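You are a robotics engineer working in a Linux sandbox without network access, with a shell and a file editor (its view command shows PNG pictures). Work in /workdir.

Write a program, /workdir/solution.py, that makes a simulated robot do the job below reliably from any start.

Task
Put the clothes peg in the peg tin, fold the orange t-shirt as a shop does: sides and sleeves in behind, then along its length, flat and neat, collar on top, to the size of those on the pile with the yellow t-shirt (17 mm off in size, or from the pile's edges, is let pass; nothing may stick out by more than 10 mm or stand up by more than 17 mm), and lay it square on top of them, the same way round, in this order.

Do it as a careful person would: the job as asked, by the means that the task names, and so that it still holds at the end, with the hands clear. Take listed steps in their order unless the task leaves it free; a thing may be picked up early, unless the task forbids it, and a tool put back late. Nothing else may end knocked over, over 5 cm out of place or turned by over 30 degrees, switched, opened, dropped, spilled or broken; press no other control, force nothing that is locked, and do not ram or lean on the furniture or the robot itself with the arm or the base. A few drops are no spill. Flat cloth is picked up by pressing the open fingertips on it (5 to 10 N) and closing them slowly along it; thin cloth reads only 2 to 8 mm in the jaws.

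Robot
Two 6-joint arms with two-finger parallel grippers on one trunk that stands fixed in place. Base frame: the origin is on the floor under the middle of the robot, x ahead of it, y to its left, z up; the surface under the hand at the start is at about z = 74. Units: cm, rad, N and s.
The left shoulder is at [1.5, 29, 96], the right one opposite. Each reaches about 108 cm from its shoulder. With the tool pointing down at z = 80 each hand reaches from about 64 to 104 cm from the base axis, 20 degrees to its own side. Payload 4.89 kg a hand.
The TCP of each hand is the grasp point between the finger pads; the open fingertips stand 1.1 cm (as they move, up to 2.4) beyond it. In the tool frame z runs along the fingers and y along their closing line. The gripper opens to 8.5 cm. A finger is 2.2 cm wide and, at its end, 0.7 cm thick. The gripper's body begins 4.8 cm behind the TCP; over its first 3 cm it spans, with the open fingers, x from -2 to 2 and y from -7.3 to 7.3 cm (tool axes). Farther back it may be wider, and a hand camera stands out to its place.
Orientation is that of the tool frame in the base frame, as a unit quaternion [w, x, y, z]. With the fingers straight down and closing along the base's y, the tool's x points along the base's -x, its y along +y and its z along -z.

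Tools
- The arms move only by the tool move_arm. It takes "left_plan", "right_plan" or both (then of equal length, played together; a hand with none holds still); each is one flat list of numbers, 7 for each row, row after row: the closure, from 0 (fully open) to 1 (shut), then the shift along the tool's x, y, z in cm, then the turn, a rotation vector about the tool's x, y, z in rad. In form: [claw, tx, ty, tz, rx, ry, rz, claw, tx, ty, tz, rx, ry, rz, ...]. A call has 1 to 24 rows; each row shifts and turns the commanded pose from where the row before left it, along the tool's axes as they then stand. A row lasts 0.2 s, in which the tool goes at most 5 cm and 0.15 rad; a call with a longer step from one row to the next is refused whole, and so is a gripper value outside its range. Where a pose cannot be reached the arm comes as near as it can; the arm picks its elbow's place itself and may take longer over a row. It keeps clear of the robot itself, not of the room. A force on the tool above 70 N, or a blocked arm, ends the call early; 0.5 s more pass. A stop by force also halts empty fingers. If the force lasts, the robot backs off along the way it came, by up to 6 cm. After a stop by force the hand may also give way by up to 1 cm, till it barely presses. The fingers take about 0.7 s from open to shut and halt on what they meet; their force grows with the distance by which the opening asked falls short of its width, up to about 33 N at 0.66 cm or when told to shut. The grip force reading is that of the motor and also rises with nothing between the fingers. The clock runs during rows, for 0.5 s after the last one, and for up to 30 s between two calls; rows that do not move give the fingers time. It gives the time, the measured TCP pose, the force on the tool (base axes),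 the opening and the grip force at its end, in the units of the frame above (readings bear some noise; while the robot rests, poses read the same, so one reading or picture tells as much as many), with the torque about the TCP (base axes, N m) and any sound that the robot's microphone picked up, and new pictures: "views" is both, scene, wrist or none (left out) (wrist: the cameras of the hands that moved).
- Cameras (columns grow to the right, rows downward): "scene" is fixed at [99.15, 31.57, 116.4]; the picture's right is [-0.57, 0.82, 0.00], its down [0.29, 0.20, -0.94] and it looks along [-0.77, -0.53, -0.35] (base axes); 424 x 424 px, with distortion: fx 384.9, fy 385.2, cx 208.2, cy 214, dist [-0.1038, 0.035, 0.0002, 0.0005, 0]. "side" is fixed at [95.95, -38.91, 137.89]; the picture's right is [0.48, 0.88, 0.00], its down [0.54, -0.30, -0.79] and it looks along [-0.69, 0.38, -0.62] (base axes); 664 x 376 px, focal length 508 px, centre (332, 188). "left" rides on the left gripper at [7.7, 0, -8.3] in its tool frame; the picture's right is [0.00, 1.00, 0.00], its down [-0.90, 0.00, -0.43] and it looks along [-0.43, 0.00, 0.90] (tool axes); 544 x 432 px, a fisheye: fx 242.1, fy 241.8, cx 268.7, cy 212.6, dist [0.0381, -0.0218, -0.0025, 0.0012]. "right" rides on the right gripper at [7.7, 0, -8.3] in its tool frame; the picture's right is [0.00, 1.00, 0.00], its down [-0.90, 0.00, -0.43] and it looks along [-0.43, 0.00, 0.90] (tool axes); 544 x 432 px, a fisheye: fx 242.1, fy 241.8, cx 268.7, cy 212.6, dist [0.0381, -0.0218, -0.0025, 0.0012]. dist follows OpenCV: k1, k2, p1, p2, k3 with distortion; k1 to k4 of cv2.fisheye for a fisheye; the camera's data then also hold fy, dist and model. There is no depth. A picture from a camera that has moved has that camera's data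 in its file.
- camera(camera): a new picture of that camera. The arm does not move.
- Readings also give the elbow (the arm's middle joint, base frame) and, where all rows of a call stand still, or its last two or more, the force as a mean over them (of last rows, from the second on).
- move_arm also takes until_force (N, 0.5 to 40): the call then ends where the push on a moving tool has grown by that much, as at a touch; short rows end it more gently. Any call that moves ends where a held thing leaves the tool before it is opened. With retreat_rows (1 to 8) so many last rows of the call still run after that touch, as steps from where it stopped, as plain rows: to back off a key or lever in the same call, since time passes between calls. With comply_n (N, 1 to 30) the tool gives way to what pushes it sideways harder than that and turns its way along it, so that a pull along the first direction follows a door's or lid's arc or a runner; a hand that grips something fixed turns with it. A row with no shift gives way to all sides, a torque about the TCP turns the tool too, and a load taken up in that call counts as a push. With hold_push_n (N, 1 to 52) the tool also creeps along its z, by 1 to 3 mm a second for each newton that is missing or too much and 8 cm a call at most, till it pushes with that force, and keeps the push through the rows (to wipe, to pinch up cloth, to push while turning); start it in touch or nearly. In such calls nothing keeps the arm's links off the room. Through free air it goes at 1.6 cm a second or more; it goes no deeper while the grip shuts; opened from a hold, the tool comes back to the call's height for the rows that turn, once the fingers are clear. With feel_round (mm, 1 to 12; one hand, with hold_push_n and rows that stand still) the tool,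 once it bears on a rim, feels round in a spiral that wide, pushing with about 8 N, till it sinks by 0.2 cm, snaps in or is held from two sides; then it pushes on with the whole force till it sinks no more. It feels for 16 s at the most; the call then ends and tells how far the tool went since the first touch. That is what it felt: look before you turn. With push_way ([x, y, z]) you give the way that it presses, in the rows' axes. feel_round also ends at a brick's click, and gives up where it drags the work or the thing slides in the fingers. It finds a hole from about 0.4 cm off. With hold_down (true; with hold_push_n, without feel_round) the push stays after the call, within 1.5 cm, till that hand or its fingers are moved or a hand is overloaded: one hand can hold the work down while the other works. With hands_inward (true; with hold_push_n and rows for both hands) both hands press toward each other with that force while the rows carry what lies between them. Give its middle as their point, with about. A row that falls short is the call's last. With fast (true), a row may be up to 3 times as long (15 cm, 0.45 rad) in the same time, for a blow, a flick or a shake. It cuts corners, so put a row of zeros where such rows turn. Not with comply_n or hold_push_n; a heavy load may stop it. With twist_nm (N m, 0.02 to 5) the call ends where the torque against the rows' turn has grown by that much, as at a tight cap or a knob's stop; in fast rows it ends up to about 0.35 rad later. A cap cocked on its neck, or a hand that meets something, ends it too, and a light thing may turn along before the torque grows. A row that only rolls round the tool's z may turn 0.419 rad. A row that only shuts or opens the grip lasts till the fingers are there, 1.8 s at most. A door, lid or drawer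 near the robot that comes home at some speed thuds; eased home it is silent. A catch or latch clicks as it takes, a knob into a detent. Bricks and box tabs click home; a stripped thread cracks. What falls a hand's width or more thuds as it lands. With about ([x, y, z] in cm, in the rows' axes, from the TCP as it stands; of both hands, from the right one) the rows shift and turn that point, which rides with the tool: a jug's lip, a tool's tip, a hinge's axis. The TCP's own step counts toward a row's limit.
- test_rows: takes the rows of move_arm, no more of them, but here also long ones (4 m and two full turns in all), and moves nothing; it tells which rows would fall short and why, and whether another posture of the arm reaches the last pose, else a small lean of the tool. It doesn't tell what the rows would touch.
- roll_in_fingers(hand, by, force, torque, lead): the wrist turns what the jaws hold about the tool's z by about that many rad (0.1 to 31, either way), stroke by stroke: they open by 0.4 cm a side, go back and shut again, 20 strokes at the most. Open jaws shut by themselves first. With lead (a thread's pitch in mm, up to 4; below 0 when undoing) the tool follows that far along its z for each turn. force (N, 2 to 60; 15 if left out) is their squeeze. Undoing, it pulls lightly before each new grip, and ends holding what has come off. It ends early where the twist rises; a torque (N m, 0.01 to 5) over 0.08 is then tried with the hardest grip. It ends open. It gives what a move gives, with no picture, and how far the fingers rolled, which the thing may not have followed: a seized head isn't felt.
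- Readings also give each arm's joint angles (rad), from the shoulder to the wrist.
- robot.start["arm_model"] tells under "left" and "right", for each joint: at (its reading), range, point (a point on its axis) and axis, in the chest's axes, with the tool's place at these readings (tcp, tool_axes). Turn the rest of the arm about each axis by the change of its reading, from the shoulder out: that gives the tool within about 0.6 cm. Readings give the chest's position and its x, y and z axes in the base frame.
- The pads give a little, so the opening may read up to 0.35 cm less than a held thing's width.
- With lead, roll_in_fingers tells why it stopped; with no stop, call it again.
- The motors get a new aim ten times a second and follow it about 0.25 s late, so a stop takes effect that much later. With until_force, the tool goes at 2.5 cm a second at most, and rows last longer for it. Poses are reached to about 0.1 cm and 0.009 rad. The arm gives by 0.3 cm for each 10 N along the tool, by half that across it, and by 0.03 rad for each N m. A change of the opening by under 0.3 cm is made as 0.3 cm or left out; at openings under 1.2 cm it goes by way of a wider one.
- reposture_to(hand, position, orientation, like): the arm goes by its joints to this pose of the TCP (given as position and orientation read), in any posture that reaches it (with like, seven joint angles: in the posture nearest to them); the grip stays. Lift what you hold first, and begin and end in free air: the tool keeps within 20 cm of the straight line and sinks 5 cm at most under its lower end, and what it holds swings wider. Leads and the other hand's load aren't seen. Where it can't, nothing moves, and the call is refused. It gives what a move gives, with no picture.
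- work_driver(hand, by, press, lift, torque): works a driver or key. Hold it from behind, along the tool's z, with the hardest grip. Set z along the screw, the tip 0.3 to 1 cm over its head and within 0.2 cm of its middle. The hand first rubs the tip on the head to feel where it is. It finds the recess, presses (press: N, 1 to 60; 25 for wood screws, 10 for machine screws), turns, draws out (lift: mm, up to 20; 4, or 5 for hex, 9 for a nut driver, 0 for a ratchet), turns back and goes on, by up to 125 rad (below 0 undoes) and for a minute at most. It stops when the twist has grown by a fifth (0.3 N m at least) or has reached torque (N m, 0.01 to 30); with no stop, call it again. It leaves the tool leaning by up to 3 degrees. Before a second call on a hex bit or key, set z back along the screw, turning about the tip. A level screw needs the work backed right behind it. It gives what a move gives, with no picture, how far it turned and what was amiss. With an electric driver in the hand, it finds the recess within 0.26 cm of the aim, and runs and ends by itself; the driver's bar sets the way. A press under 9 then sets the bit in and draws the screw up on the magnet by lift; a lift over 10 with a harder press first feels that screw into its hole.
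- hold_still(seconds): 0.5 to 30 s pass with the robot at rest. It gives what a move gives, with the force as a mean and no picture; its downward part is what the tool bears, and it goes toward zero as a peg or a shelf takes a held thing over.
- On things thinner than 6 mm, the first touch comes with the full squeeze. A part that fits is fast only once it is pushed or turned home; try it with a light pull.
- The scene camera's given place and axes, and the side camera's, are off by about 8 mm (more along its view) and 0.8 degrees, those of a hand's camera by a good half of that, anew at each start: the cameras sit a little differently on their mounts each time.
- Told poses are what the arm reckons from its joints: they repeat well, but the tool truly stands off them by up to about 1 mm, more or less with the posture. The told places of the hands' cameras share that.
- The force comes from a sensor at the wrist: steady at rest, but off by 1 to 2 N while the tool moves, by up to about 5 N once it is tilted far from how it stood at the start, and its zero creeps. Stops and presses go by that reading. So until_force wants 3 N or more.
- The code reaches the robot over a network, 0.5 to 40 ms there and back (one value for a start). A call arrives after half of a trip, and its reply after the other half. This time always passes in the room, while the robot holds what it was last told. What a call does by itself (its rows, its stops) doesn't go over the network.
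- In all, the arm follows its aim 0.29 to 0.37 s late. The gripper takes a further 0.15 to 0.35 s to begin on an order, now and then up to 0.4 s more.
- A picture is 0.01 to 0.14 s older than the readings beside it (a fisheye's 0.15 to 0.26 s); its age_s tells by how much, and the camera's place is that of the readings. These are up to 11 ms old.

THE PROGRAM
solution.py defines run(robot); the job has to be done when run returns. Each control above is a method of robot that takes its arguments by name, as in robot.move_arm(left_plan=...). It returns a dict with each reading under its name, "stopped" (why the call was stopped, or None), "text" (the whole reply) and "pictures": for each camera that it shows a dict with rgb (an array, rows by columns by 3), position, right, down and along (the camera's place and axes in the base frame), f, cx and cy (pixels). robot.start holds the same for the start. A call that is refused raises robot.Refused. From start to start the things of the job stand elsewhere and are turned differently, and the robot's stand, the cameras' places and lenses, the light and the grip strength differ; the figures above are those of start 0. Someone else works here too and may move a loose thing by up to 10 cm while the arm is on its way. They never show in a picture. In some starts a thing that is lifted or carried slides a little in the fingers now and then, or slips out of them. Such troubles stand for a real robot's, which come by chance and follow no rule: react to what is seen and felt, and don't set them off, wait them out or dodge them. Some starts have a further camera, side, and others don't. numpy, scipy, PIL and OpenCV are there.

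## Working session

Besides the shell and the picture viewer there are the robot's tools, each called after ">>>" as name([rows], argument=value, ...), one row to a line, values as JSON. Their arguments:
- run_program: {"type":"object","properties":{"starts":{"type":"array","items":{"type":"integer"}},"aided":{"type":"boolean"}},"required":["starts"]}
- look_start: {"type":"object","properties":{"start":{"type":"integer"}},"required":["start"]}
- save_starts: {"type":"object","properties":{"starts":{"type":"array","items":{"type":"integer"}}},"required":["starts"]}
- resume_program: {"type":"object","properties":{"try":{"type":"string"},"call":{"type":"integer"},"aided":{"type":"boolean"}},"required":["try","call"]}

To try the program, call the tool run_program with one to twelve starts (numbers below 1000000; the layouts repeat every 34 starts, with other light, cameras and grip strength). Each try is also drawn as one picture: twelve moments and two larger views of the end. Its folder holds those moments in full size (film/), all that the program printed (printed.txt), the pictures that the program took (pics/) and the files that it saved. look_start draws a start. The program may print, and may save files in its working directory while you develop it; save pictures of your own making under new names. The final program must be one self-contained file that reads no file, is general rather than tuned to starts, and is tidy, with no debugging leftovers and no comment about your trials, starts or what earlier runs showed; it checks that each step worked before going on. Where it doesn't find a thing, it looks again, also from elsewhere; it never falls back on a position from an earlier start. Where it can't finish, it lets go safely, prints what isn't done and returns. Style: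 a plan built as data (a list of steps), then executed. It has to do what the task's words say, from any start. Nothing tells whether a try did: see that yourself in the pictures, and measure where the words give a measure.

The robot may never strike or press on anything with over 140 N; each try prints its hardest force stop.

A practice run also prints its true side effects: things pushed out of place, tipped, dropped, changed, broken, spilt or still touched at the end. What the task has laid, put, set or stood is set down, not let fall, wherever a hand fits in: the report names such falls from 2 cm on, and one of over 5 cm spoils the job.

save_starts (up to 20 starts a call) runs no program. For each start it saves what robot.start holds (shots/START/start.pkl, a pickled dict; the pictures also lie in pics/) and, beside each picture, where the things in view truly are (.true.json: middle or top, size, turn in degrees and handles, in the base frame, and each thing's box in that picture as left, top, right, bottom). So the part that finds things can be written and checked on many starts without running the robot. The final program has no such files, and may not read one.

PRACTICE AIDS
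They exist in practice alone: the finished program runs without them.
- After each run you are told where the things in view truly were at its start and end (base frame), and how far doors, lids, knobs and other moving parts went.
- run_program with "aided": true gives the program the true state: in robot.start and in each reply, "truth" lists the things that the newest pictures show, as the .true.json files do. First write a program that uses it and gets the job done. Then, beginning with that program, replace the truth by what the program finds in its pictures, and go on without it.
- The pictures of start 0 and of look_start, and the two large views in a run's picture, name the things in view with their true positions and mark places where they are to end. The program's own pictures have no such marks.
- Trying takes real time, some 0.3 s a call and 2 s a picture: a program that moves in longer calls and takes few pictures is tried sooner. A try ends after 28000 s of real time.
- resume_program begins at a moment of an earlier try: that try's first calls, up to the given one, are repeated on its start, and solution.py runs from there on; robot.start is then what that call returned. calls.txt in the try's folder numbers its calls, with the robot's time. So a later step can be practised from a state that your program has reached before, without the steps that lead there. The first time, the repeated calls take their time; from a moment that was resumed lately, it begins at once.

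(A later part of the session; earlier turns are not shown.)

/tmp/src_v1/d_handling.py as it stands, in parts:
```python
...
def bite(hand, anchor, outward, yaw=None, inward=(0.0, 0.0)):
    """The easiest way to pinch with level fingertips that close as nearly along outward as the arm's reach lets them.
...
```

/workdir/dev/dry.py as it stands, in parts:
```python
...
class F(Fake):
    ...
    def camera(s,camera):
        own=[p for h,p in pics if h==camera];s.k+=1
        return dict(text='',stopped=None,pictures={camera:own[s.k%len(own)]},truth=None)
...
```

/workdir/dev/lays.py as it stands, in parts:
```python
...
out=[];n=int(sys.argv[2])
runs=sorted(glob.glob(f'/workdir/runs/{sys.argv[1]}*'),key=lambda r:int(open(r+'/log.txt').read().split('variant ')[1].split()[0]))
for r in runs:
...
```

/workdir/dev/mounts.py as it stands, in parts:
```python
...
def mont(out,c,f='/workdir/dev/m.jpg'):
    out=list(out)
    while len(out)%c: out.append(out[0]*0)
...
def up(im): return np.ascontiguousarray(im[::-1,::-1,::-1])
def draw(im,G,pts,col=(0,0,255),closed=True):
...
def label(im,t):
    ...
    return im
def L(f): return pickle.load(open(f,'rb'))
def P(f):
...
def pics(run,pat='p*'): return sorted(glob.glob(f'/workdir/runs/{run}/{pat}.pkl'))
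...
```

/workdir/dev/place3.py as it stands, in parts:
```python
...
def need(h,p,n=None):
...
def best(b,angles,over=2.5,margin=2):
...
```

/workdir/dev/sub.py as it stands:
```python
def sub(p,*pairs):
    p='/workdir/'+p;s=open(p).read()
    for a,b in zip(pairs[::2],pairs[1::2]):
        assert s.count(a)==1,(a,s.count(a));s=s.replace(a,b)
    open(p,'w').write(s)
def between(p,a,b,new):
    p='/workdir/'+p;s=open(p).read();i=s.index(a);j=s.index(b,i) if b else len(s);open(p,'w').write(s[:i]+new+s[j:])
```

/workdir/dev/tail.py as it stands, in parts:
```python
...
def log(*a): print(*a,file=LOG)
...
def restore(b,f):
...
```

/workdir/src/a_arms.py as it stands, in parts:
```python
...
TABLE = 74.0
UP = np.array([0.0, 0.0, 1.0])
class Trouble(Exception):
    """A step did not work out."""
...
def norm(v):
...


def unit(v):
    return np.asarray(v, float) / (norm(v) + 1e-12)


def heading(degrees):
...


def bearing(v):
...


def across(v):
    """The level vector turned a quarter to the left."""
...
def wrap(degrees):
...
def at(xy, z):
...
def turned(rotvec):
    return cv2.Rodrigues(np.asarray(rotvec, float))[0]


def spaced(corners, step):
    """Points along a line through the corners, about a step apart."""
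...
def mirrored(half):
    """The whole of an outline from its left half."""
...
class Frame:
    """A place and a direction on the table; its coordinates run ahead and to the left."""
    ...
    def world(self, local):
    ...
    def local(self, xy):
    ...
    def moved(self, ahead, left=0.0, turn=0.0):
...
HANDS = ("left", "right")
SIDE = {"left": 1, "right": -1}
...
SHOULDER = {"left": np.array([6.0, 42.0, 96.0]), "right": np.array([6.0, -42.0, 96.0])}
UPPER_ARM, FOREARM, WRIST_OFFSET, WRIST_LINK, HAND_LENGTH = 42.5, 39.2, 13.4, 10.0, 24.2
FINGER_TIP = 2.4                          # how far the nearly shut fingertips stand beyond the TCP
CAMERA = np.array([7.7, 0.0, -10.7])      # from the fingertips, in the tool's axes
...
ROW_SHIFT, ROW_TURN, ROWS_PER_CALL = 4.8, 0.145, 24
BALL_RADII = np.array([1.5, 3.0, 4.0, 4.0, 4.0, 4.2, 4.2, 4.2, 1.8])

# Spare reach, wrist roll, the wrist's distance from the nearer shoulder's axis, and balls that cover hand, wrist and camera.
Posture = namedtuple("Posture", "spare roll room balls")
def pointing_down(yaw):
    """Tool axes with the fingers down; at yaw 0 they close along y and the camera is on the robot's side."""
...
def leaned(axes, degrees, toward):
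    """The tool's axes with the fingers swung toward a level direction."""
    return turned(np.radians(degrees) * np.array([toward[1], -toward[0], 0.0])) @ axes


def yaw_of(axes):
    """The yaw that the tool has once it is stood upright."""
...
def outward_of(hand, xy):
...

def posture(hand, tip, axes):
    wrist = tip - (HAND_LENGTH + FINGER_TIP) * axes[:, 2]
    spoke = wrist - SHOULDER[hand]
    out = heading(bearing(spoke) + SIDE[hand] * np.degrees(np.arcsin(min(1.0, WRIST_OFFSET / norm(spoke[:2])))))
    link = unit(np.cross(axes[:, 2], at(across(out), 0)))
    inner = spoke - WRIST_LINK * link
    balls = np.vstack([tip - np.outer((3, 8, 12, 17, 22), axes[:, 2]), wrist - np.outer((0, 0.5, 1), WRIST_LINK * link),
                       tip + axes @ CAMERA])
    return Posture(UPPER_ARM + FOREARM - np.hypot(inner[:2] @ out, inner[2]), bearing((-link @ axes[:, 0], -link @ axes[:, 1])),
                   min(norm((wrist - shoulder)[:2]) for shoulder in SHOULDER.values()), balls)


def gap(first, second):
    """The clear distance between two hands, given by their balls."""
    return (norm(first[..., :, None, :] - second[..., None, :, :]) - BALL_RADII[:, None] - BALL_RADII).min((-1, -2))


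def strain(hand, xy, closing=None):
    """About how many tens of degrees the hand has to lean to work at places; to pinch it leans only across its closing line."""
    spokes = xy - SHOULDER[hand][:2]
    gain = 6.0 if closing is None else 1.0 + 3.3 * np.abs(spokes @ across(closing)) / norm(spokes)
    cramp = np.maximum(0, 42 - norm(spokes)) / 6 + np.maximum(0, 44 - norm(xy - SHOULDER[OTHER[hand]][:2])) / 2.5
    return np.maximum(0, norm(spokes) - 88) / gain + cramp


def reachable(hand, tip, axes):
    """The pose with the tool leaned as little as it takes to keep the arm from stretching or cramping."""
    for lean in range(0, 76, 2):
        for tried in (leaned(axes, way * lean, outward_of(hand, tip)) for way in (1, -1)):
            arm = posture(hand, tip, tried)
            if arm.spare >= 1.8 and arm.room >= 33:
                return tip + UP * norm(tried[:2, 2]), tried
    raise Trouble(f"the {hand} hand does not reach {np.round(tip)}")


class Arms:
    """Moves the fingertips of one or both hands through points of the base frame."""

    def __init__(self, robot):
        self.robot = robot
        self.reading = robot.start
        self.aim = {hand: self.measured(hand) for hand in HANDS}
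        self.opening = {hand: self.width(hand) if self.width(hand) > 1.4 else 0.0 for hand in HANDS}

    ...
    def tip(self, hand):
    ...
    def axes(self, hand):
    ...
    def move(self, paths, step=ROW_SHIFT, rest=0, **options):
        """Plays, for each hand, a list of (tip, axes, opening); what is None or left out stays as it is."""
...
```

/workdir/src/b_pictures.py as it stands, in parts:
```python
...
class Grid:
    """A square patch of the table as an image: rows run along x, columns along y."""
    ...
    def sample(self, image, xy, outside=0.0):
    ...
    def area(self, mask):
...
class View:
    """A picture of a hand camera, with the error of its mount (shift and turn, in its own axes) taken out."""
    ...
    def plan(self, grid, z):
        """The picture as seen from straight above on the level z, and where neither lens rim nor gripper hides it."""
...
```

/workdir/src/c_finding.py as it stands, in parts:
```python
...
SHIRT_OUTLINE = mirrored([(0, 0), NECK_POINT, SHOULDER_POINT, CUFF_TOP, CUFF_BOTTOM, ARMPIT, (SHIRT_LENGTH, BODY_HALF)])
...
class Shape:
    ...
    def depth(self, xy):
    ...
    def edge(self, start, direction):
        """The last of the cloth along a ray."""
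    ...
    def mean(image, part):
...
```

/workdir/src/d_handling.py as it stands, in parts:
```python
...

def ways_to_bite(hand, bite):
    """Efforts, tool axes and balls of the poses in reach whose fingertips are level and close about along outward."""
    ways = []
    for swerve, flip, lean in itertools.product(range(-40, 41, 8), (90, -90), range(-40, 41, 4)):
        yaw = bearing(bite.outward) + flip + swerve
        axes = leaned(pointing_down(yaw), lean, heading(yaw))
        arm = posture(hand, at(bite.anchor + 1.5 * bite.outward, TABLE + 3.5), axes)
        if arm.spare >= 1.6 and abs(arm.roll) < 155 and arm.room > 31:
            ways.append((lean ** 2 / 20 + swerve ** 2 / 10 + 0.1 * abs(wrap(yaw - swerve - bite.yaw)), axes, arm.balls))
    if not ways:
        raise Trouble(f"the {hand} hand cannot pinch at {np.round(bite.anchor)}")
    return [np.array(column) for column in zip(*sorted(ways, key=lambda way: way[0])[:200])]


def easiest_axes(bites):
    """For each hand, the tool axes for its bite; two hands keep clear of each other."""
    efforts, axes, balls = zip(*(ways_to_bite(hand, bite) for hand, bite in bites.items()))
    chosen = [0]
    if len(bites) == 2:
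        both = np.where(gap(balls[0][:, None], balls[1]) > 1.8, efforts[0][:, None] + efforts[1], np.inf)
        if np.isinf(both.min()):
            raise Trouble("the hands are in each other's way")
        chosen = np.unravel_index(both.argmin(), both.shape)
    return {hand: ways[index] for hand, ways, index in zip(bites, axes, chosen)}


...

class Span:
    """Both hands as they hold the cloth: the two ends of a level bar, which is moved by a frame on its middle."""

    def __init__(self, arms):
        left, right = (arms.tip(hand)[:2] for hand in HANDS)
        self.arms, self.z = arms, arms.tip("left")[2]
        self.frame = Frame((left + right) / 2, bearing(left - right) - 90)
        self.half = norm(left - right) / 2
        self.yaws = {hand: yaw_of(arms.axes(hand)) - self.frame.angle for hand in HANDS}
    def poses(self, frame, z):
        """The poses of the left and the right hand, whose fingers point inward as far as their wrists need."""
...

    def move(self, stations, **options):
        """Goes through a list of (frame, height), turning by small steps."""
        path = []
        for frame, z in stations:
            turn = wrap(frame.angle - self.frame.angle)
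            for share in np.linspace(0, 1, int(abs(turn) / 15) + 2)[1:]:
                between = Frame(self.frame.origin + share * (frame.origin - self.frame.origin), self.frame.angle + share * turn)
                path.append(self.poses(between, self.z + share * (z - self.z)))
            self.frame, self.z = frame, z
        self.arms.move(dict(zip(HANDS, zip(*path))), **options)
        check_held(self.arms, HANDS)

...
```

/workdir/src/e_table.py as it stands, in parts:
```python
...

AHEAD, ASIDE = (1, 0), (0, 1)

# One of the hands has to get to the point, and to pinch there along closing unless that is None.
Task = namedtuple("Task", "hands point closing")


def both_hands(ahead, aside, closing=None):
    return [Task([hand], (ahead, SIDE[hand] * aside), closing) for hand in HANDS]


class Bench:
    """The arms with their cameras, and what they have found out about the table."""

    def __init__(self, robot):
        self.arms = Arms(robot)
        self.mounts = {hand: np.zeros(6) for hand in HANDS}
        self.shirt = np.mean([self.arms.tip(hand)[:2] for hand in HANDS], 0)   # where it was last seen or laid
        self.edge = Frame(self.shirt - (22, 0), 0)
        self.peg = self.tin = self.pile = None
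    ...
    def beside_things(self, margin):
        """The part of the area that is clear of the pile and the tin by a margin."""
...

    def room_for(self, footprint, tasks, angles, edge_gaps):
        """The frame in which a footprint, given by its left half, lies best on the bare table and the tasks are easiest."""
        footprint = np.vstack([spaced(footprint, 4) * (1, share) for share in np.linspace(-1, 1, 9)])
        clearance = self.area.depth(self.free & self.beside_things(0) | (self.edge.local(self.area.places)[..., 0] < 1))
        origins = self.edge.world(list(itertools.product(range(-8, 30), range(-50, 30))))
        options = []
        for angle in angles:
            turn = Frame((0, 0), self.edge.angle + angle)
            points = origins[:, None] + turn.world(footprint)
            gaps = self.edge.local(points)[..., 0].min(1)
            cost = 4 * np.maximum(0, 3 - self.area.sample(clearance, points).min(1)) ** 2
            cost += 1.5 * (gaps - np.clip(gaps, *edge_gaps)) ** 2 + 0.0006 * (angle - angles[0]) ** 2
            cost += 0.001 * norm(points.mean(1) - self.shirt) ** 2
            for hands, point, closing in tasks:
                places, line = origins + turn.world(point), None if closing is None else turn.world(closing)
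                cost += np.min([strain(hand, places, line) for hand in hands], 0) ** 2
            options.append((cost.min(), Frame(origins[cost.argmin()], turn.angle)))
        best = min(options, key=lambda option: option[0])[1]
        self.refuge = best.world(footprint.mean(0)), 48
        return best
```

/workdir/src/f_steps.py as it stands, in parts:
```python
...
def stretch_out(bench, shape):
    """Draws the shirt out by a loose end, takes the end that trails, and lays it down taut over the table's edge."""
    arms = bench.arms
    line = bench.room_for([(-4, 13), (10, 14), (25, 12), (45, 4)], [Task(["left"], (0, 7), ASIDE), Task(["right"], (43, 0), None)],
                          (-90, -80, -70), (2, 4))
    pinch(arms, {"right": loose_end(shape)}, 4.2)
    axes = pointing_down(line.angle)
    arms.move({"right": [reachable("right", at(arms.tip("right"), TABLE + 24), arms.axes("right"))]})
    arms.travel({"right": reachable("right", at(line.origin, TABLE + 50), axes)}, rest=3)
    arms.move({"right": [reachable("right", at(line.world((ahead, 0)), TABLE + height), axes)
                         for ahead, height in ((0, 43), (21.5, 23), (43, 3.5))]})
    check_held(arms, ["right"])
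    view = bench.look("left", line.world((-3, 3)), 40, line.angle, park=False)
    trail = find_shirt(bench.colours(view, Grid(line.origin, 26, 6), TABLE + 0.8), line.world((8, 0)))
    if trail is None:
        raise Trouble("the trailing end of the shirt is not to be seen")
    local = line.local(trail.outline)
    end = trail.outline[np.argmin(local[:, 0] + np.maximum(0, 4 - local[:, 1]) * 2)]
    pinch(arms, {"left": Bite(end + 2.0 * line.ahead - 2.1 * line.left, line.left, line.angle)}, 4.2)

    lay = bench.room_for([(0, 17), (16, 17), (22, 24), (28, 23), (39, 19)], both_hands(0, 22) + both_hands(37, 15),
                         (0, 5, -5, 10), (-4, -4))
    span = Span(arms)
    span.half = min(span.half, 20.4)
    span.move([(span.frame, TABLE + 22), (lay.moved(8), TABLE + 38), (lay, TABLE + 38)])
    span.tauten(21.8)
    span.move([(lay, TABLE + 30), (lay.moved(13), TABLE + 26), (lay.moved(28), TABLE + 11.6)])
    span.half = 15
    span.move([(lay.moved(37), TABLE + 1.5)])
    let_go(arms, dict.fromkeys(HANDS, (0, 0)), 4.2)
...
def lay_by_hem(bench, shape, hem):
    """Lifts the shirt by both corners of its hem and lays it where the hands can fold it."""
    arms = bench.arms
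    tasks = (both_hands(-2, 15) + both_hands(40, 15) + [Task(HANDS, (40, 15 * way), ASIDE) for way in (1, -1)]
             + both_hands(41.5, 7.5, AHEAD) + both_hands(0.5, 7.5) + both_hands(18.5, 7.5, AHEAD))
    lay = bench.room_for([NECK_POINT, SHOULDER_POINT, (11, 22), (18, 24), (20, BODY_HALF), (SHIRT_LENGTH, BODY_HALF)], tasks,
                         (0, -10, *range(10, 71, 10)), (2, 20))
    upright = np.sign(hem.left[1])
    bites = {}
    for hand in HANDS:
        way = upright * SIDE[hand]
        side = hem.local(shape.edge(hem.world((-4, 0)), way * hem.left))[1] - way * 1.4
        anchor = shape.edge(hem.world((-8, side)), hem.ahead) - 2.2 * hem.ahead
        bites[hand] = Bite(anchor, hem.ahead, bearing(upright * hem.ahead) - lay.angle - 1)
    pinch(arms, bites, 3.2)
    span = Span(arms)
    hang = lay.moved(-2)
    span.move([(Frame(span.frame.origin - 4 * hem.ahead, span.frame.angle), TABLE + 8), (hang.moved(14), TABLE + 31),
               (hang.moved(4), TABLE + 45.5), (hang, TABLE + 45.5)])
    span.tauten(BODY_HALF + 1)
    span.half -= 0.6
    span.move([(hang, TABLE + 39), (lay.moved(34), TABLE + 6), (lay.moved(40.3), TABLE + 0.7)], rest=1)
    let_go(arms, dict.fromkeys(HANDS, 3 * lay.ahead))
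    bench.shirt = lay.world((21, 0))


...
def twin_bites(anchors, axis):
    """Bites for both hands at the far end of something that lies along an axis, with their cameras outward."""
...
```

```bash
cd /workdir; cp -r src dev/src_old2; python3 - <<'E'
import sys;sys.path.insert(0,'dev')
from sub import *
sub('src/a_arms.py','''    return np.asarray(v, float) / (norm(v) + 1e-12)''','''    return np.asarray(v, float) / (norm(v)[..., None] + 1e-12)''')
between('src/a_arms.py','def posture(hand','def gap(','''def posture(hand, tip, axes):
    """How the arm stands at a pose, or at each of an array of poses."""
    def between(a, b, shares):
        return [a + share * (b - a) for share in shares]

    wrist = tip - (HAND_LENGTH + FINGER_TIP) * axes[..., 2]
    spoke = wrist - SHOULDER[hand]
    pan = np.arctan2(spoke[..., 1], spoke[..., 0]) + SIDE[hand] * np.arcsin(np.minimum(1, WRIST_OFFSET / norm(spoke[..., :2])))
    out = np.stack([np.cos(pan), np.sin(pan), 0 * pan], -1)
    inward = SIDE[hand] * np.cross(out, UP)
    link = unit(SIDE[hand] * np.cross(inward, axes[..., 2]))
    inner = wrist - WRIST_LINK * link
    forearm_end = inner - WRIST_OFFSET * inward
    chord = forearm_end - SHOULDER[hand]
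    foot = np.minimum((UPPER_ARM ** 2 - FOREARM ** 2) / norm(chord) + norm(chord), 2 * UPPER_ARM)[..., None] / 2
    elbow = SHOULDER[hand] + foot * unit(chord) + np.sqrt(UPPER_ARM ** 2 - foot ** 2) * SIDE[hand] * np.cross(inward, unit(chord))
    balls = [tip + axes @ CAMERA, *between(tip, wrist, (0.11, 0.3, 0.45, 0.64, 0.83)), *between(wrist, inner, (0, 0.5, 1)),
             *between(inner, forearm_end, (0.5, 1)), *between(forearm_end, elbow, (0.2, 0.4, 0.6, 0.8, 1)),
             *between(elbow + WRIST_OFFSET * inward, SHOULDER[hand] + WRIST_OFFSET * inward, (0, 0.2, 0.4, 0.6))]
    roll = np.arctan2(-(link * axes[..., 1]).sum(-1), -(link * axes[..., 0]).sum(-1))
    return Posture(UPPER_ARM + FOREARM - norm(chord), np.degrees(roll), norm(spoke[..., :2]), np.stack(balls, -2))


''')
sub('src/a_arms.py','BALL_RADII = np.array([1.5, 3.0, 4.0, 4.0, 4.0, 4.2, 4.2, 4.2, 1.8])','BALL_RADII = np.array([1.8, 1.5, 3.0, 4.0, 4.0, 4.0, *[4.2] * 9, *[6.0] * 5])')
E
cat > dev/t.py <<'E'
exec(open('/workdir/dev/mounts.py').read());import re
old={};exec(open('/workdir/dev/src_old2/a_arms.py').read(),old)
for h in HANDS:
  for tip,ax in(((54.98,10.93*SIDE[h],106.5),pointing_down(0)),((70,-20,80),leaned(pointing_down(50),25,heading(70)))):
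    a=posture(h,np.array(tip),ax);b=old['posture'](h,np.array(tip),ax);print(a[:3],b[:3],a.balls[[6,8,10,15,16]].round(1).tolist())
D=L('/workdir/runs/036_start0/probe.pk');H=[];O=[]
for st,t in D:
    rows=[int(x) for x in re.findall(r'short: row (\d+)',t)];k=min(rows)-2 if rows else None
    g=gap(*[posture(h,np.array([s[0] for s in st[h]]),np.array([s[1] for s in st[h]])).balls for h in HANDS])
    (H if rows else O).append(g[:max(k,0)+1].min() if rows else g.min())
print(np.sort(H).round(1),np.sort(O)[:60].round(1))
E
python3 dev/t.py
```

```text
(np.float64(22.264739664156167), np.float64(19.031408220456257), np.float64(58.00332145662005)) (np.float64(22.264739664156174), np.float64(19.031408220456257), np.float64(58.00332145662005)) [[55.0, 10.9, 133.1], [45.5, 14.2, 133.1], [49.9, 26.9, 133.1], [13.1, 39.5, 137.8], [8.7, 26.9, 137.8]]
(np.float64(-2.3277876405306444), np.float64(94.20696994494871), np.float64(94.25565810166508)) (np.float64(-2.3277876405306586), np.float64(94.20696994494871), np.float64(61.23258038576678)) [[66.2, -30.6, 104.1], [58.9, -24.0, 105.8], [67.9, -14.0, 105.8], [37.3, 13.7, 101.0], [28.3, 3.7, 101.0]]
(np.float64(22.264739664156167), np.float64(-19.031408220456257), np.float64(58.00332145662005)) (np.float64(22.264739664156174), np.float64(-19.031408220456257), np.float64(58.00332145662005)) [[55.0, -10.9, 133.1], [45.5, -14.2, 133.1], [49.9, -26.9, 133.1], [13.1, -39.5, 137.8], [8.7, -26.9, 137.8]]
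(np.float64(31.403516428902684), np.float64(50.143328887371005), np.float64(61.23258038576678)) (np.float64(31.403516428902684), np.float64(50.143328887371005), np.float64(61.23258038576678)) [[66.2, -30.6, 104.1], [56.3, -30.2, 102.7], [55.8, -43.6, 102.7], [29.3, -42.8, 131.5], [29.7, -29.4, 131.5]]
[-5.2 -5.1 -5.1 -5.  -4.9 -4.4 -4.3 -4.2 -4.  -3.9 -3.2 -2.7 -2.7 -2.7 -2.4 -2.1 -1.5 -1.4 -1.1 -1.  -1.  -0.5 -0.5 -0.4 -0.4 -0.2 -0.2 -0.2] [-8.1 -7.9 -7.9 -7.8 -7.8 -7.8 -7.8 -7.7 -7.7 -7.7 -7.6 -7.6 -7.5 -7.4 -7.4 -6.7 -6.6 -6.4 -6.3 -6.3 -5.7 -5.6 -5.6 -5.6 -5.4 -5.4 -5.4 -5.4 -5.4 -5.4 -5.4 -5.3 -5.3 -5.2 -5.2 -5.2 -5.2 -5.2 -5.2
 -5.2 -5.2 -5.2 -5.1 -5.1 -5.1 -5.1 -5.1 -5.1 -5.1 -5.  -5.  -5.  -5.  -5.  -5.  -4.9 -4.9 -4.9 -4.9 -4.9]
```

```bash
cd /workdir; python3 - <<'E'
import sys;sys.path.insert(0,'dev')
from sub import *
sub('src/a_arms.py','''    return cv2.Rodrigues(np.asarray(rotvec, float))[0]''','''    return Rotation.from_rotvec(rotvec).as_matrix()''',
'''    return turned(np.radians(degrees) * np.array([toward[1], -toward[0], 0.0])) @ axes''','''    return turned(np.multiply.outer(np.radians(degrees), (toward[1], -toward[0], 0.0))) @ axes''',
'''SHOULDER[hand] + WRIST_OFFSET * inward, (0, 0.2, 0.4, 0.6))]''','''SHOULDER[hand] + WRIST_OFFSET * inward, np.linspace(0, 1, 6))]''',
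'*[6.0] * 5])','*[6.0] * 7])',
'''    return Posture(UPPER_ARM + FOREARM - norm(chord), np.degrees(roll), norm(spoke[..., :2]), np.stack(balls, -2))''',
'''    room = np.min([norm((wrist - shoulder)[..., :2]) for shoulder in SHOULDER.values()], 0)
    return Posture(UPPER_ARM + FOREARM - norm(chord), np.degrees(roll), room, np.stack(balls, -2))''',
'balls that cover hand, wrist and camera.','balls that cover camera, hand and arm.',
'between two hands, given','between two arms, given')
between('src/a_arms.py','def strain(hand','class Arms','''def strain(hand, xy, closing=None):
    """About how many tens of degrees the hand has to lean to work at places; to pinch it leans only across its closing line."""
    spokes = xy - SHOULDER[hand][:2]
    gain = 6.0 if closing is None else 1.0 + 3.3 * np.abs(spokes @ across(closing)) / norm(spokes)
    nearest = np.min([norm(xy - shoulder[:2]) for shoulder in SHOULDER.values()], 0)
    return np.maximum(0, norm(spokes) - 88) / gain + np.maximum(0, 42 - nearest) / 6


def reachable(hand, tip, axes):
    """The pose with the tool leaned as little as it takes to keep the arm from stretching or cramping."""
    tried = leaned(axes, sorted(range(74, -75, -2), key=abs), outward_of(hand, tip))
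    arm = posture(hand, tip, tried)
    fine = tried[(arm.spare >= 1.8) & (arm.room >= 33)]
    if not len(fine):
        raise Trouble(f"the {hand} hand does not reach {np.round(tip)}")
    return tip + UP * norm(fine[0][:2, 2]), fine[0]


''')
between('src/d_handling.py','class Span','    def move(self, stations','''def bar_poses(frame, z, half, yaws):
    """The poses of both hands at the ends of a level bar; their fingers point inward as far as the arms need."""
    for inward in range(0, 37, 3):
        poses = [reachable(hand, at(frame.world((0, SIDE[hand] * half)), z),
                           leaned(pointing_down(yaws[hand] + frame.angle), inward, -SIDE[hand] * frame.left))
                 for hand in HANDS]
        if gap(*(posture(hand, *pose).balls for hand, pose in zip(HANDS, poses))) > 2.2:
            return poses
    raise Trouble("the hands are in each other's way")


class Span:
    """Both hands as they hold the cloth: the two ends of a level bar, which is moved by a frame on its middle."""

    def __init__(self, arms):
        left, right = (arms.tip(hand)[:2] for hand in HANDS)
        self.arms, self.z = arms, arms.tip("left")[2]
        self.frame = Frame((left + right) / 2, bearing(left - right) - 90)
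        self.half = norm(left - right) / 2
        self.yaws = {hand: yaw_of(arms.axes(hand)) - self.frame.angle for hand in HANDS}

''')
sub('src/d_handling.py','path.append(self.poses(between, self.z + share * (z - self.z)))','path.append(bar_poses(between, self.z + share * (z - self.z), self.half, self.yaws))')
E
grep -H room_for runs/03[0-9]_*/log.txt runs/040*/log.txt | awk '{print $1,$4,$5}' | tr '\n' ';' | sed 's/runs\///g;s/\/log.txt://g' | cut -c1-5000
cat > dev/t.py <<'E'
exec(open('/workdir/dev/mounts.py').read());import re
Y={h:-90*SIDE[h] for h in HANDS}
def g0(F,z,half):
    try: P_=[reachable(h,at(F.world((0,SIDE[h]*half)),74+z),pointing_down(Y[h]+F.angle)) for h in HANDS]
    except Trouble: return 'X'
    b=[posture(h,*p).balls for h,p in zip(HANDS,P_)];d=norm(b[0][:,None]-b[1])-BALL_RADII[:,None]-BALL_RADII
    return f'{d.min():.1f}{tuple(int(i) for i in np.unravel_index(d.argmin(),d.shape))}'.replace(' ','')
for r in sorted(glob.glob('/workdir/runs/03[79]_*')+glob.glob('/workdir/runs/040*')):
    t=open(r+'/log.txt').read();R=[Frame((float(a),float(b)),float(c)) for a,b,c in re.findall(r'room_for -> F\(\[(.*?), (.*?)\],(.*?)\)',t)]
    print(r[-12:],[ (F.origin.round().tolist(),round(F.angle)) for F in R[1:3]],'S',g0(R[1],38,21),g0(R[1].moved(8),38,21),g0(R[1],30,21),'H',*([g0(R[2].moved(a),z,hf) for a,z,hf in((2,45.5,15),(-2,45.5,15),(-2,39,15),(1,2,6),(7,27,6.6))] if len(R)>2 else []))
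E
python3 dev/t.py
```

```text
030_start114 F([44.0, -11.1],-90.0);030_start114 F([24.0, -24.6],0.0);030_start115 F([49.0, -9.3],-90.0);030_start115 F([29.0, -27.3],0.0);030_start137 F([43.7, -11.3],-90.0);030_start137 F([23.7, -24.8],0.0);030_start142 F([53.7, -3.6],-90.0);030_start142 F([33.7, -20.1],0.0);030_start148 F([43.9, -11.2],-90.0);030_start148 F([23.9, -24.7],0.0);030_start149 F([49.1, -9.2],-90.0);030_start149 F([29.1, -27.2],0.0);030_start171 F([43.7, -11.3],-90.0);030_start171 F([23.7, -26.3],0.0);030_start176 F([54.0, -3.8],-91.0);030_start176 F([33.7, -20.0],-1.0);037_start205 F([45.0, -9.7],-80.0);037_start205 F([24.0, -18.7],-5.0);037_start205 F([44.0, -25.7],20.0);037_start207 F([43.9, -18.8],-80.0);037_start207 F([23.9, -28.8],-5.0);037_start207 F([41.9, -32.8],10.0);037_start207 F([41.9, -32.8],10.0);037_start207 F([41.9, -32.8],10.0);037_start207 F([41.9, -32.8],10.0);037_start207 F([44.9, -19.8],-80.0);037_start207 F([23.9, -28.8],-5.0);037_start207 F([41.9, -32.8],10.0);037_start207 F([44.9, -19.8],-80.0);037_start207 F([23.9, -28.8],-5.0);037_start207 F([43.9, -18.8],-80.0);037_start207 F([23.9, -28.8],-5.0);037_start207 F([43.9, -18.8],-80.0);037_start207 F([23.9, -28.8],-5.0);037_start207 F([44.9, -19.8],-80.0);037_start207 F([23.9, -28.8],-5.0);037_start207 F([44.9, -19.8],-80.0);037_start207 F([23.9, -28.8],-5.0);037_start207 F([43.9, -18.8],-80.0);037_start207 F([23.9, -28.8],-5.0);037_start207 F([43.9, -18.8],-80.0);037_start207 F([23.9, -28.8],-5.0);037_start207 F([43.9, -18.8],-80.0);037_start207 F([23.9, -28.8],-5.0);037_start207 F([43.9, -18.8],-80.0);037_start207 F([23.9, -28.8],-5.0);037_start207 F([43.9, -18.8],-80.0);037_start207 F([23.9, -28.8],-5.0);037_start207 F([43.9, -18.8],-80.0);037_start207 F([23.9, -28.8],-5.0);037_start207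 F([43.9, -18.8],-80.0);037_start207 F([23.9, -28.8],-5.0);037_start207 F([43.9, -18.8],-80.0);037_start207 F([23.9, -28.8],-5.0);037_start207 F([43.9, -18.8],-80.0);037_start207 F([23.9, -28.8],-5.0);037_start208 F([71.1, -9.6],-90.0);037_start208 F([50.1, -28.6],5.0);037_start208 F([60.1, -43.6],40.0);037_start214 F([72.9, -14.8],-80.0);037_start214 F([56.9, -34.8],10.0);037_start214 F([63.9, -47.8],40.0);037_start214 F([72.9, -14.8],-80.0);037_start214 F([72.9, -14.8],-80.0);037_start214 F([56.9, -34.8],10.0);037_start214 F([72.9, -14.8],-80.0);037_start214 F([56.9, -34.8],10.0);037_start214 F([72.9, -14.8],-80.0);037_start214 F([56.9, -34.8],10.0);037_start214 F([72.9, -14.8],-80.0);037_start214 F([56.9, -34.8],10.0);037_start214 F([72.9, -14.8],-80.0);037_start214 F([56.9, -34.8],10.0);037_start214 F([72.9, -14.8],-80.0);037_start214 F([56.9, -34.8],10.0);037_start214 F([72.9, -14.8],-80.0);037_start214 F([56.9, -34.8],10.0);037_start214 F([72.9, -14.8],-80.0);037_start214 F([56.9, -34.8],10.0);039_start241 F([43.6, -18.9],-80.0);039_start241 F([23.6, -30.9],-5.0);039_start241 F([37.6, -33.9],10.0);039_start246 F([70.8, 0.4],-90.0);039_start246 F([48.8, -18.6],0.0);039_start246 F([59.8, -33.6],40.0);039_start257 F([61.1, -18.0],-90.0);039_start257 F([41.1, -33.0],-5.0);039_start257 F([47.1, -44.0],20.0);039_start264 F([65.8, -0.0],-90.0);039_start264 F([43.8, -14.0],0.0);039_start264 F([50.8, -20.0],10.0);039_start268 F([43.6, -5.3],-81.0);039_start268 F([23.0, -39.9],-1.0);039_start271 F([44.0, -5.3],-81.0);039_start271 F([25.6, -24.0],4.0);039_start271 F([43.6, -27.3],19.0);040_start280 F([70.9, 0.4],-90.0);040_start280 F([49.9, -16.6],-5.0);040_start280 F([59.9, -33.6],40.0);040_start286 F([60.6, -12.2],-90.0);040_start286 F([41.6, -34.2],10.0);040_start286 F([48.6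, -34.2],20.0);040_start288 F([63.7, -14.7],-90.0);040_start288 F([42.7, -30.7],0.0);040_start288 F([62.7, -51.7],60.0);040_start293 F([45.7, -22.8],-90.0);040_start293 F([25.7, -37.8],-5.0);040_start293 F([50.7, -45.8],20.0);040_start302 F([45.8, -3.2],-90.0);040_start302 F([26.8, -25.2],10.0);040_start302 F([38.8, -25.2],10.0);040_start304 F([75.8, 1.4],-90.0);040_start304 F([56.8, -20.6],10.0);040_start304 F([67.8, -39.6],50.0);
037_start205 [([24.0, -19.0], -5), ([44.0, -26.0], 20)] S 28.8(3,18) 29.8(6,8) 27.5(3,19) H 17.4(6,8) 16.9(6,8) 16.9(6,8) 2.6(6,7) 3.9(6,7)
037_start207 [([24.0, -29.0], -5), ([42.0, -33.0], 10)] S 13.9(4,17) 21.3(8,16) 13.8(5,17) H 17.0(6,8) 16.3(6,8) 16.3(6,8) 2.4(6,7) 3.8(6,7)
037_start208 [([50.0, -29.0], 5), ([60.0, -44.0], 40)] S 29.4(6,8) 30.2(6,8) 29.4(6,8) H 13.9(4,16) 12.4(4,16) 12.0(7,16) 1.5(6,8) 7.0(5,8)
037_start214 [([57.0, -35.0], 10), ([64.0, -48.0], 40)] S 27.7(8,16) 29.1(6,8) 27.8(8,17) H 11.9(4,16) 10.4(4,16) 10.9(7,16) 6.6(5,8) 10.9(4,8)
039_start241 [([24.0, -31.0], -5), ([38.0, -34.0], 10)] S 10.8(5,16) 18.6(8,16) 10.9(5,17) H 16.2(6,8) 15.6(6,8) 15.6(6,8) 2.1(6,7) 3.5(6,7)
039_start246 [([49.0, -19.0], 0), ([60.0, -34.0], 40)] S 32.2(6,8) 32.6(6,8) 32.2(6,8) H 18.0(5,8) 17.6(8,16) 14.0(6,8) -0.4(6,8) 2.3(6,8)
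039_start257 [([41.0, -33.0], -5), ([47.0, -44.0], 20)] S 26.5(8,16) 29.6(6,8) 25.4(8,17) H 16.2(8,16) 13.9(8,16) 13.7(8,16) -0.1(6,8) 4.5(6,8)
039_start264 [([44.0, -14.0], 0), ([51.0, -20.0], 10)] S 33.0(6,7) 33.2(6,7) 33.0(6,7) H 20.3(6,8) 20.1(6,8) 20.1(6,8) 3.6(6,6) 4.8(6,6)
039_start268 [([23.0, -40.0], -1)] S 1.2(5,16) 9.2(8,16) 2.1(6,16) H
039_start271 [([26.0, -24.0], 4), ([44.0, -27.0], 19)] S 20.1(3,18) 27.3(3,18) 19.7(3,19) H 17.2(6,8) 16.6(6,8) 16.6(6,8) 2.5(6,7) 3.8(6,7)
040_start280 [([50.0, -17.0], -5), ([60.0, -34.0], 40)] S 33.3(6,7) 33.4(6,7) 33.3(6,7) H 18.0(5,8) 17.6(8,16) 14.9(6,8) -0.4(6,8) 2.3(6,8)
040_start286 [([42.0, -34.0], 10), ([49.0, -34.0], 20)] S 21.5(8,16) 26.5(8,16) 20.9(8,17) H 16.1(6,8) 15.5(6,8) 15.5(6,8) 1.7(6,7) 3.1(6,7)
040_start288 [([43.0, -31.0], 0), ([63.0, -52.0], 60)] S 28.3(8,16) 29.7(6,8) 27.2(8,17) H 3.0(0,16) 1.6(4,16) 3.1(5,16) 8.5(5,8) 9.9(4,8)
040_start293 [([26.0, -38.0], -5), ([51.0, -46.0], 20)] S 5.9(7,16) 14.0(8,16) 5.9(7,16) H 16.3(8,16) 14.2(8,16) 13.9(8,16) 1.5(6,8) 7.2(5,8)
040_start302 [([27.0, -25.0], 10), ([39.0, -25.0], 10)] S 18.2(3,18) 26.2(3,18) 17.8(3,19) H 18.5(6,8) 17.9(6,8) 17.9(6,8) 3.4(6,7) 4.7(6,7)
040_start304 [([57.0, -21.0], 10), ([68.0, -40.0], 50)] S 30.7(6,8) 31.2(6,8) 30.7(6,8) H 13.3(3,16) 10.2(3,16) 11.9(7,16) 2.9(6,8) 6.7(5,8)
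```

```bash
cd /workdir; python3 - <<'E'
import sys;sys.path.insert(0,'dev')
from sub import *
sub('src/a_arms.py','*[6.0] * 7])','6.0, *[7.5] * 6])')
between('src/d_handling.py','def ways_to_bite','def easiest_axes','''def ways_to_bite(hand, bite):
    """Efforts, tool axes and balls of the easiest poses in reach whose fingertips are level and close about along outward."""
    leans, efforts, axes = np.arange(-40, 41, 4), [], []
    for swerve, flip in itertools.product(range(-40, 41, 8), (90, -90)):
        yaw = bearing(bite.outward) + flip
        efforts.extend(leans ** 2 / 20 + swerve ** 2 / 10 + 0.1 * abs(wrap(yaw - bite.yaw)))
        axes.extend(leaned(pointing_down(yaw + swerve), leans, heading(yaw + swerve)))
    efforts, axes = np.array(efforts), np.array(axes)
    arm = posture(hand, at(bite.anchor + 1.5 * bite.outward, TABLE + 3.5), axes)
    ways = np.flatnonzero((arm.spare >= 1.6) & (np.abs(arm.roll) < 155) & (arm.room > 31))
    if not len(ways):
        raise Trouble(f"the {hand} hand cannot pinch at {np.round(bite.anchor)}")
    ways = ways[np.argsort(efforts[ways])[:200]]
    return efforts[ways], axes[ways], arm.balls[ways]


''')
sub('src/d_handling.py','''        both = np.where(gap(balls[0][:, None], balls[1]) > 1.8, efforts[0][:, None] + efforts[1], np.inf)''',
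'''        both = np.where([gap(left, balls[1]) > 1.8 for left in balls[0]], efforts[0][:, None] + efforts[1], np.inf)''')
between('src/e_table.py','AHEAD, ASIDE','class Bench','''AHEAD, ASIDE = (1, 0), (0, 1)

# One of the hands has to get to the point, and to pinch there along closing unless that is None.
Task = namedtuple("Task", "hands point closing")
# Both hands have to get, at once, so far ahead, so far to their sides and so high over the table.
Hold = namedtuple("Hold", "ahead aside height closing", defaults=[None])


def can_hold(frame, holds):
    cameras_outward = {hand: -90 * SIDE[hand] for hand in HANDS}
    try:
        return all(bar_poses(frame.moved(hold.ahead), TABLE + hold.height, hold.aside, cameras_outward, 5.0) for hold in holds)
    except Trouble:
        return False


''')
sub('src/d_handling.py','def bar_poses(frame, z, half, yaws):','def bar_poses(frame, z, half, yaws, clear=2.2):','poses))) > 2.2:','poses))) > clear:')
between('src/e_table.py','    def room_for',None,'''    def room_for(self, footprint, tasks, holds, angles, edge_gaps):
        """The frame in which a footprint, given by its left half, lies best on the bare table and the hands work best."""
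        footprint = np.vstack([spaced(footprint, 4) * (1, share) for share in np.linspace(-1, 1, 9)])
        tasks = tasks + [Task([hand], (hold.ahead, SIDE[hand] * hold.aside), hold.closing) for hold in holds for hand in HANDS]
        clearance = self.area.depth(self.free & self.beside_things(0) | (self.edge.local(self.area.places)[..., 0] < 1))
        origins = self.edge.world(list(itertools.product(range(-8, 30), range(-50, 30))))
        costs = np.zeros((len(angles), len(origins)))
        for cost, angle in zip(costs, angles):
            turn = Frame((0, 0), self.edge.angle + angle)
            points = origins[:, None] + turn.world(footprint)
            gaps = self.edge.local(points)[..., 0].min(1)
            cost += 4 * np.maximum(0, 3 - self.area.sample(clearance, points).min(1)) ** 2
            cost += 1.5 * (gaps - np.clip(gaps, *edge_gaps)) ** 2 + 0.0006 * (angle - angles[0]) ** 2
            cost += 0.001 * norm(points.mean(1) - self.shirt) ** 2
            for hands, point, closing in tasks:
                places, line = origins + turn.world(point), None if closing is None else turn.world(closing)
                lean = np.min([strain(hand, places, line) for hand in hands], 0)
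                cost += lean ** 2 + 40 * np.maximum(0, lean - 3.6) ** 2
        for _ in range(200):
            i, j = np.unravel_index(costs.argmin(), costs.shape)
            frame = Frame(origins[j], self.edge.angle + angles[i])
            if can_hold(frame, holds):
                self.refuge = frame.world(footprint.mean(0)), 48
                return frame
            costs[i, norm(origins - origins[j]) < 2.1] = np.inf
        raise Trouble("there is no room for the shirt within reach")
''')
sub('src/f_steps.py','''Task(["right"], (43, 0), None)],
                          (-90, -80, -70), (2, 4))''','''Task(["right"], (43, 0), None)],
                          [], (-90, -80, -70), (2, 4))''',
'''(39, 19)], both_hands(0, 22) + both_hands(37, 15),
                         (0, 5, -5, 10), (-4, -4))''','''(39, 19)], [], [Hold(0, 21, 38), Hold(37, 15, 1.5)],
                         (0, 5, -5, 10), (-4, -4))''',
'''    tasks = (both_hands(-2, 15) + both_hands(40, 15) + [Task(HANDS, (40, 15 * way), ASIDE) for way in (1, -1)]
             + both_hands(41.5, 7.5, AHEAD) + both_hands(0.5, 7.5) + both_hands(18.5, 7.5, AHEAD))
''','''    tasks = [Task(HANDS, (40, 15 * way), ASIDE) for way in (1, -1)]
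    holds = [Hold(-2, 14.5, 45.5), Hold(40, 14.5, 1), Hold(41.5, 6, 1, AHEAD), Hold(0.5, 6, 2), Hold(18.5, 6.5, 1, AHEAD)]
''','''BODY_HALF)], tasks,
                         (0, -10,''','''BODY_HALF)], tasks,
                         holds, (0, -10,''')
E
cat > dev/place5.py <<'E'
exec(open('/workdir/dev/mounts.py').read());import re,inspect
exec(open('/workdir/dev/tail.py').read().split('def pack')[1].join(['def pack','']).split('RUN=run')[0])
class Stop(Exception): pass
def B(run):
    b=Bench.__new__(Bench);restore(b,sorted(glob.glob(f'/workdir/runs/{run}/state*_2.st'))[0]);return b
def calls(f):
    s=inspect.getsource(f) if 0 else open('/workdir/src/f_steps.py').read().split(f'def {f}(')[1].split('\ndef ')[0]
    pre=''.join(m+'\n' for m in re.findall(r'    ((?:tasks|holds) = .*)',s))
    return [(pre,c) for c in re.findall(r'(bench\.room_for\(.*?\)\))\n',s,re.S)]
out=[]
for run in sys.argv[1:]:
    bench=b=B(run);g=Grid(b.edge.world((25,-10)),50,3);im=np.zeros((g.size,g.size,3),np.float32);n=0
    for f in pics(run)[2:8]:
        p=P(f);v=View(p,b.mounts[f[-5]=='l' and 'left' or 'right']);a,ok=v.plan(g,74);w=(ok/(1+(norm(g.places-v.position[:2])/20)**4))[...,None];im+=a*w;n=n+w
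    im=im/(n+1e-9);im[b.area.sample(b.free,g.places)<.5]*=(.6,.6,1);im=np.uint8(im);txt=[];t0=time.time()
    for (pre,c),col,o in zip(calls('stretch_out')+calls('lay_by_hem'),((0,160,0),(0,0,255),(255,0,0)),([(-4, 13), (10, 14), (25, 12), (45, 4)],[(0, 17), (16, 17), (22, 24), (28, 23), (39, 19)],None)):
        exec(pre)
        try: F=eval(c)
        except Trouble: txt.append('X');continue
        draw(im,g,F.world(SHIRT_OUTLINE if o is None else mirrored(o)),col);txt.append(f'{F.origin.round()}{F.angle:.0f}')
    e=[]
    for a,s in((41,5.5),(18,6.5)):
        try: ax=easiest_axes(twin_bites({h:F.world((a,s*SIDE[h])) for h in HANDS},F));e.append([(round(wrap(yaw_of(ax[h])-F.angle+90*SIDE[h])),round(np.degrees(np.arccos(min(1,-ax[h][2,2]))))) for h in HANDS])
        except Trouble as t: e.append('X')
    print(int(run[9:])%34,*txt,e,round(time.time()-t0,1))
    out.append(label(up(im),f'{int(run[9:])%34} E{b.edge.origin[0]:.1f}'))
mont(out,min(5,len(out)))
E
python3 dev/place5.py $(cd runs; ls -d 037_* 039_* 040_*)
```

```text
1 [ 45. -10.]-80 [ 26. -21.]0 [ 46. -29.]30 [[(0, 0), (0, 0)], [(0, 0), (0, 0)]] 3.1
3 [ 44. -19.]-80 [ 25. -30.]-5 [ 38. -34.]10 [[(0, 16), (0, 0)], [(0, 0), (0, 0)]] 2.4
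4 [ 71. -10.]-90 [ 50. -29.]5 [ 60. -44.]40 [[(0, 20), (0, 12)], [(0, 8), (0, 0)]] 1.9
10 [ 73. -15.]-80 [ 57. -35.]10 [ 67. -50.]50 [[(0, 24), (0, 16)], [(0, 24), (0, 0)]] 1.4
3 [ 44. -19.]-80 [ 24. -31.]-5 [ 38. -34.]10 [[(0, 16), (0, 0)], [(0, 0), (0, 0)]] 2.4
8 [71.  0.]-90 [ 49. -19.]0 [ 60. -34.]40 [[(0, 20), (16, 20)], [(0, 0), (0, 0)]] 1.9
19 [ 61. -18.]-90 [ 41. -33.]-5 [ 47. -44.]20 [[(8, 36), (0, 0)], [(0, 8), (0, 0)]] 1.8
26 [66. -0.]-90 [ 44. -14.]0 [ 51. -19.]10 [[(8, 24), (0, 12)], [(0, 0), (0, 0)]] 2.2
30 [44. -5.]-81 [ 23. -40.]-1 [ 38. -25.]9 [[(0, 4), (0, 0)], [(0, 0), (0, 0)]] 2.9
33 [44. -5.]-81 [ 26. -24.]4 [ 49. -28.]29 [[(0, 0), (0, 0)], [(0, 0), (0, 0)]] 3.1
8 [71.  0.]-90 [ 50. -17.]-5 [ 60. -34.]40 [[(0, 20), (16, 20)], [(0, 0), (0, 0)]] 2.2
14 [ 61. -12.]-90 [ 42. -34.]10 [ 48. -34.]20 [[(0, 20), (0, 0)], [(0, 0), (0, 0)]] 2.6
16 [ 64. -15.]-90 [ 43. -31.]0 [ 53. -46.]30 [[(0, 28), (0, 0)], [(0, 8), (0, 0)]] 2.0
21 [ 46. -23.]-90 [ 27. -45.]10 [ 36. -44.]10 [[(0, 32), (0, 0)], [(0, 0), (0, 0)]] 2.1
30 [46. -3.]-90 [ 27. -25.]10 [ 38. -25.]10 [[(0, 4), (0, 0)], [(0, 0), (0, 0)]] 3.0
32 [76.  1.]-90 [ 57. -21.]10 [ 67. -41.]50 [[(-8, 24), (16, 24)], [(0, 8), (0, 0)]] 1.8
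```

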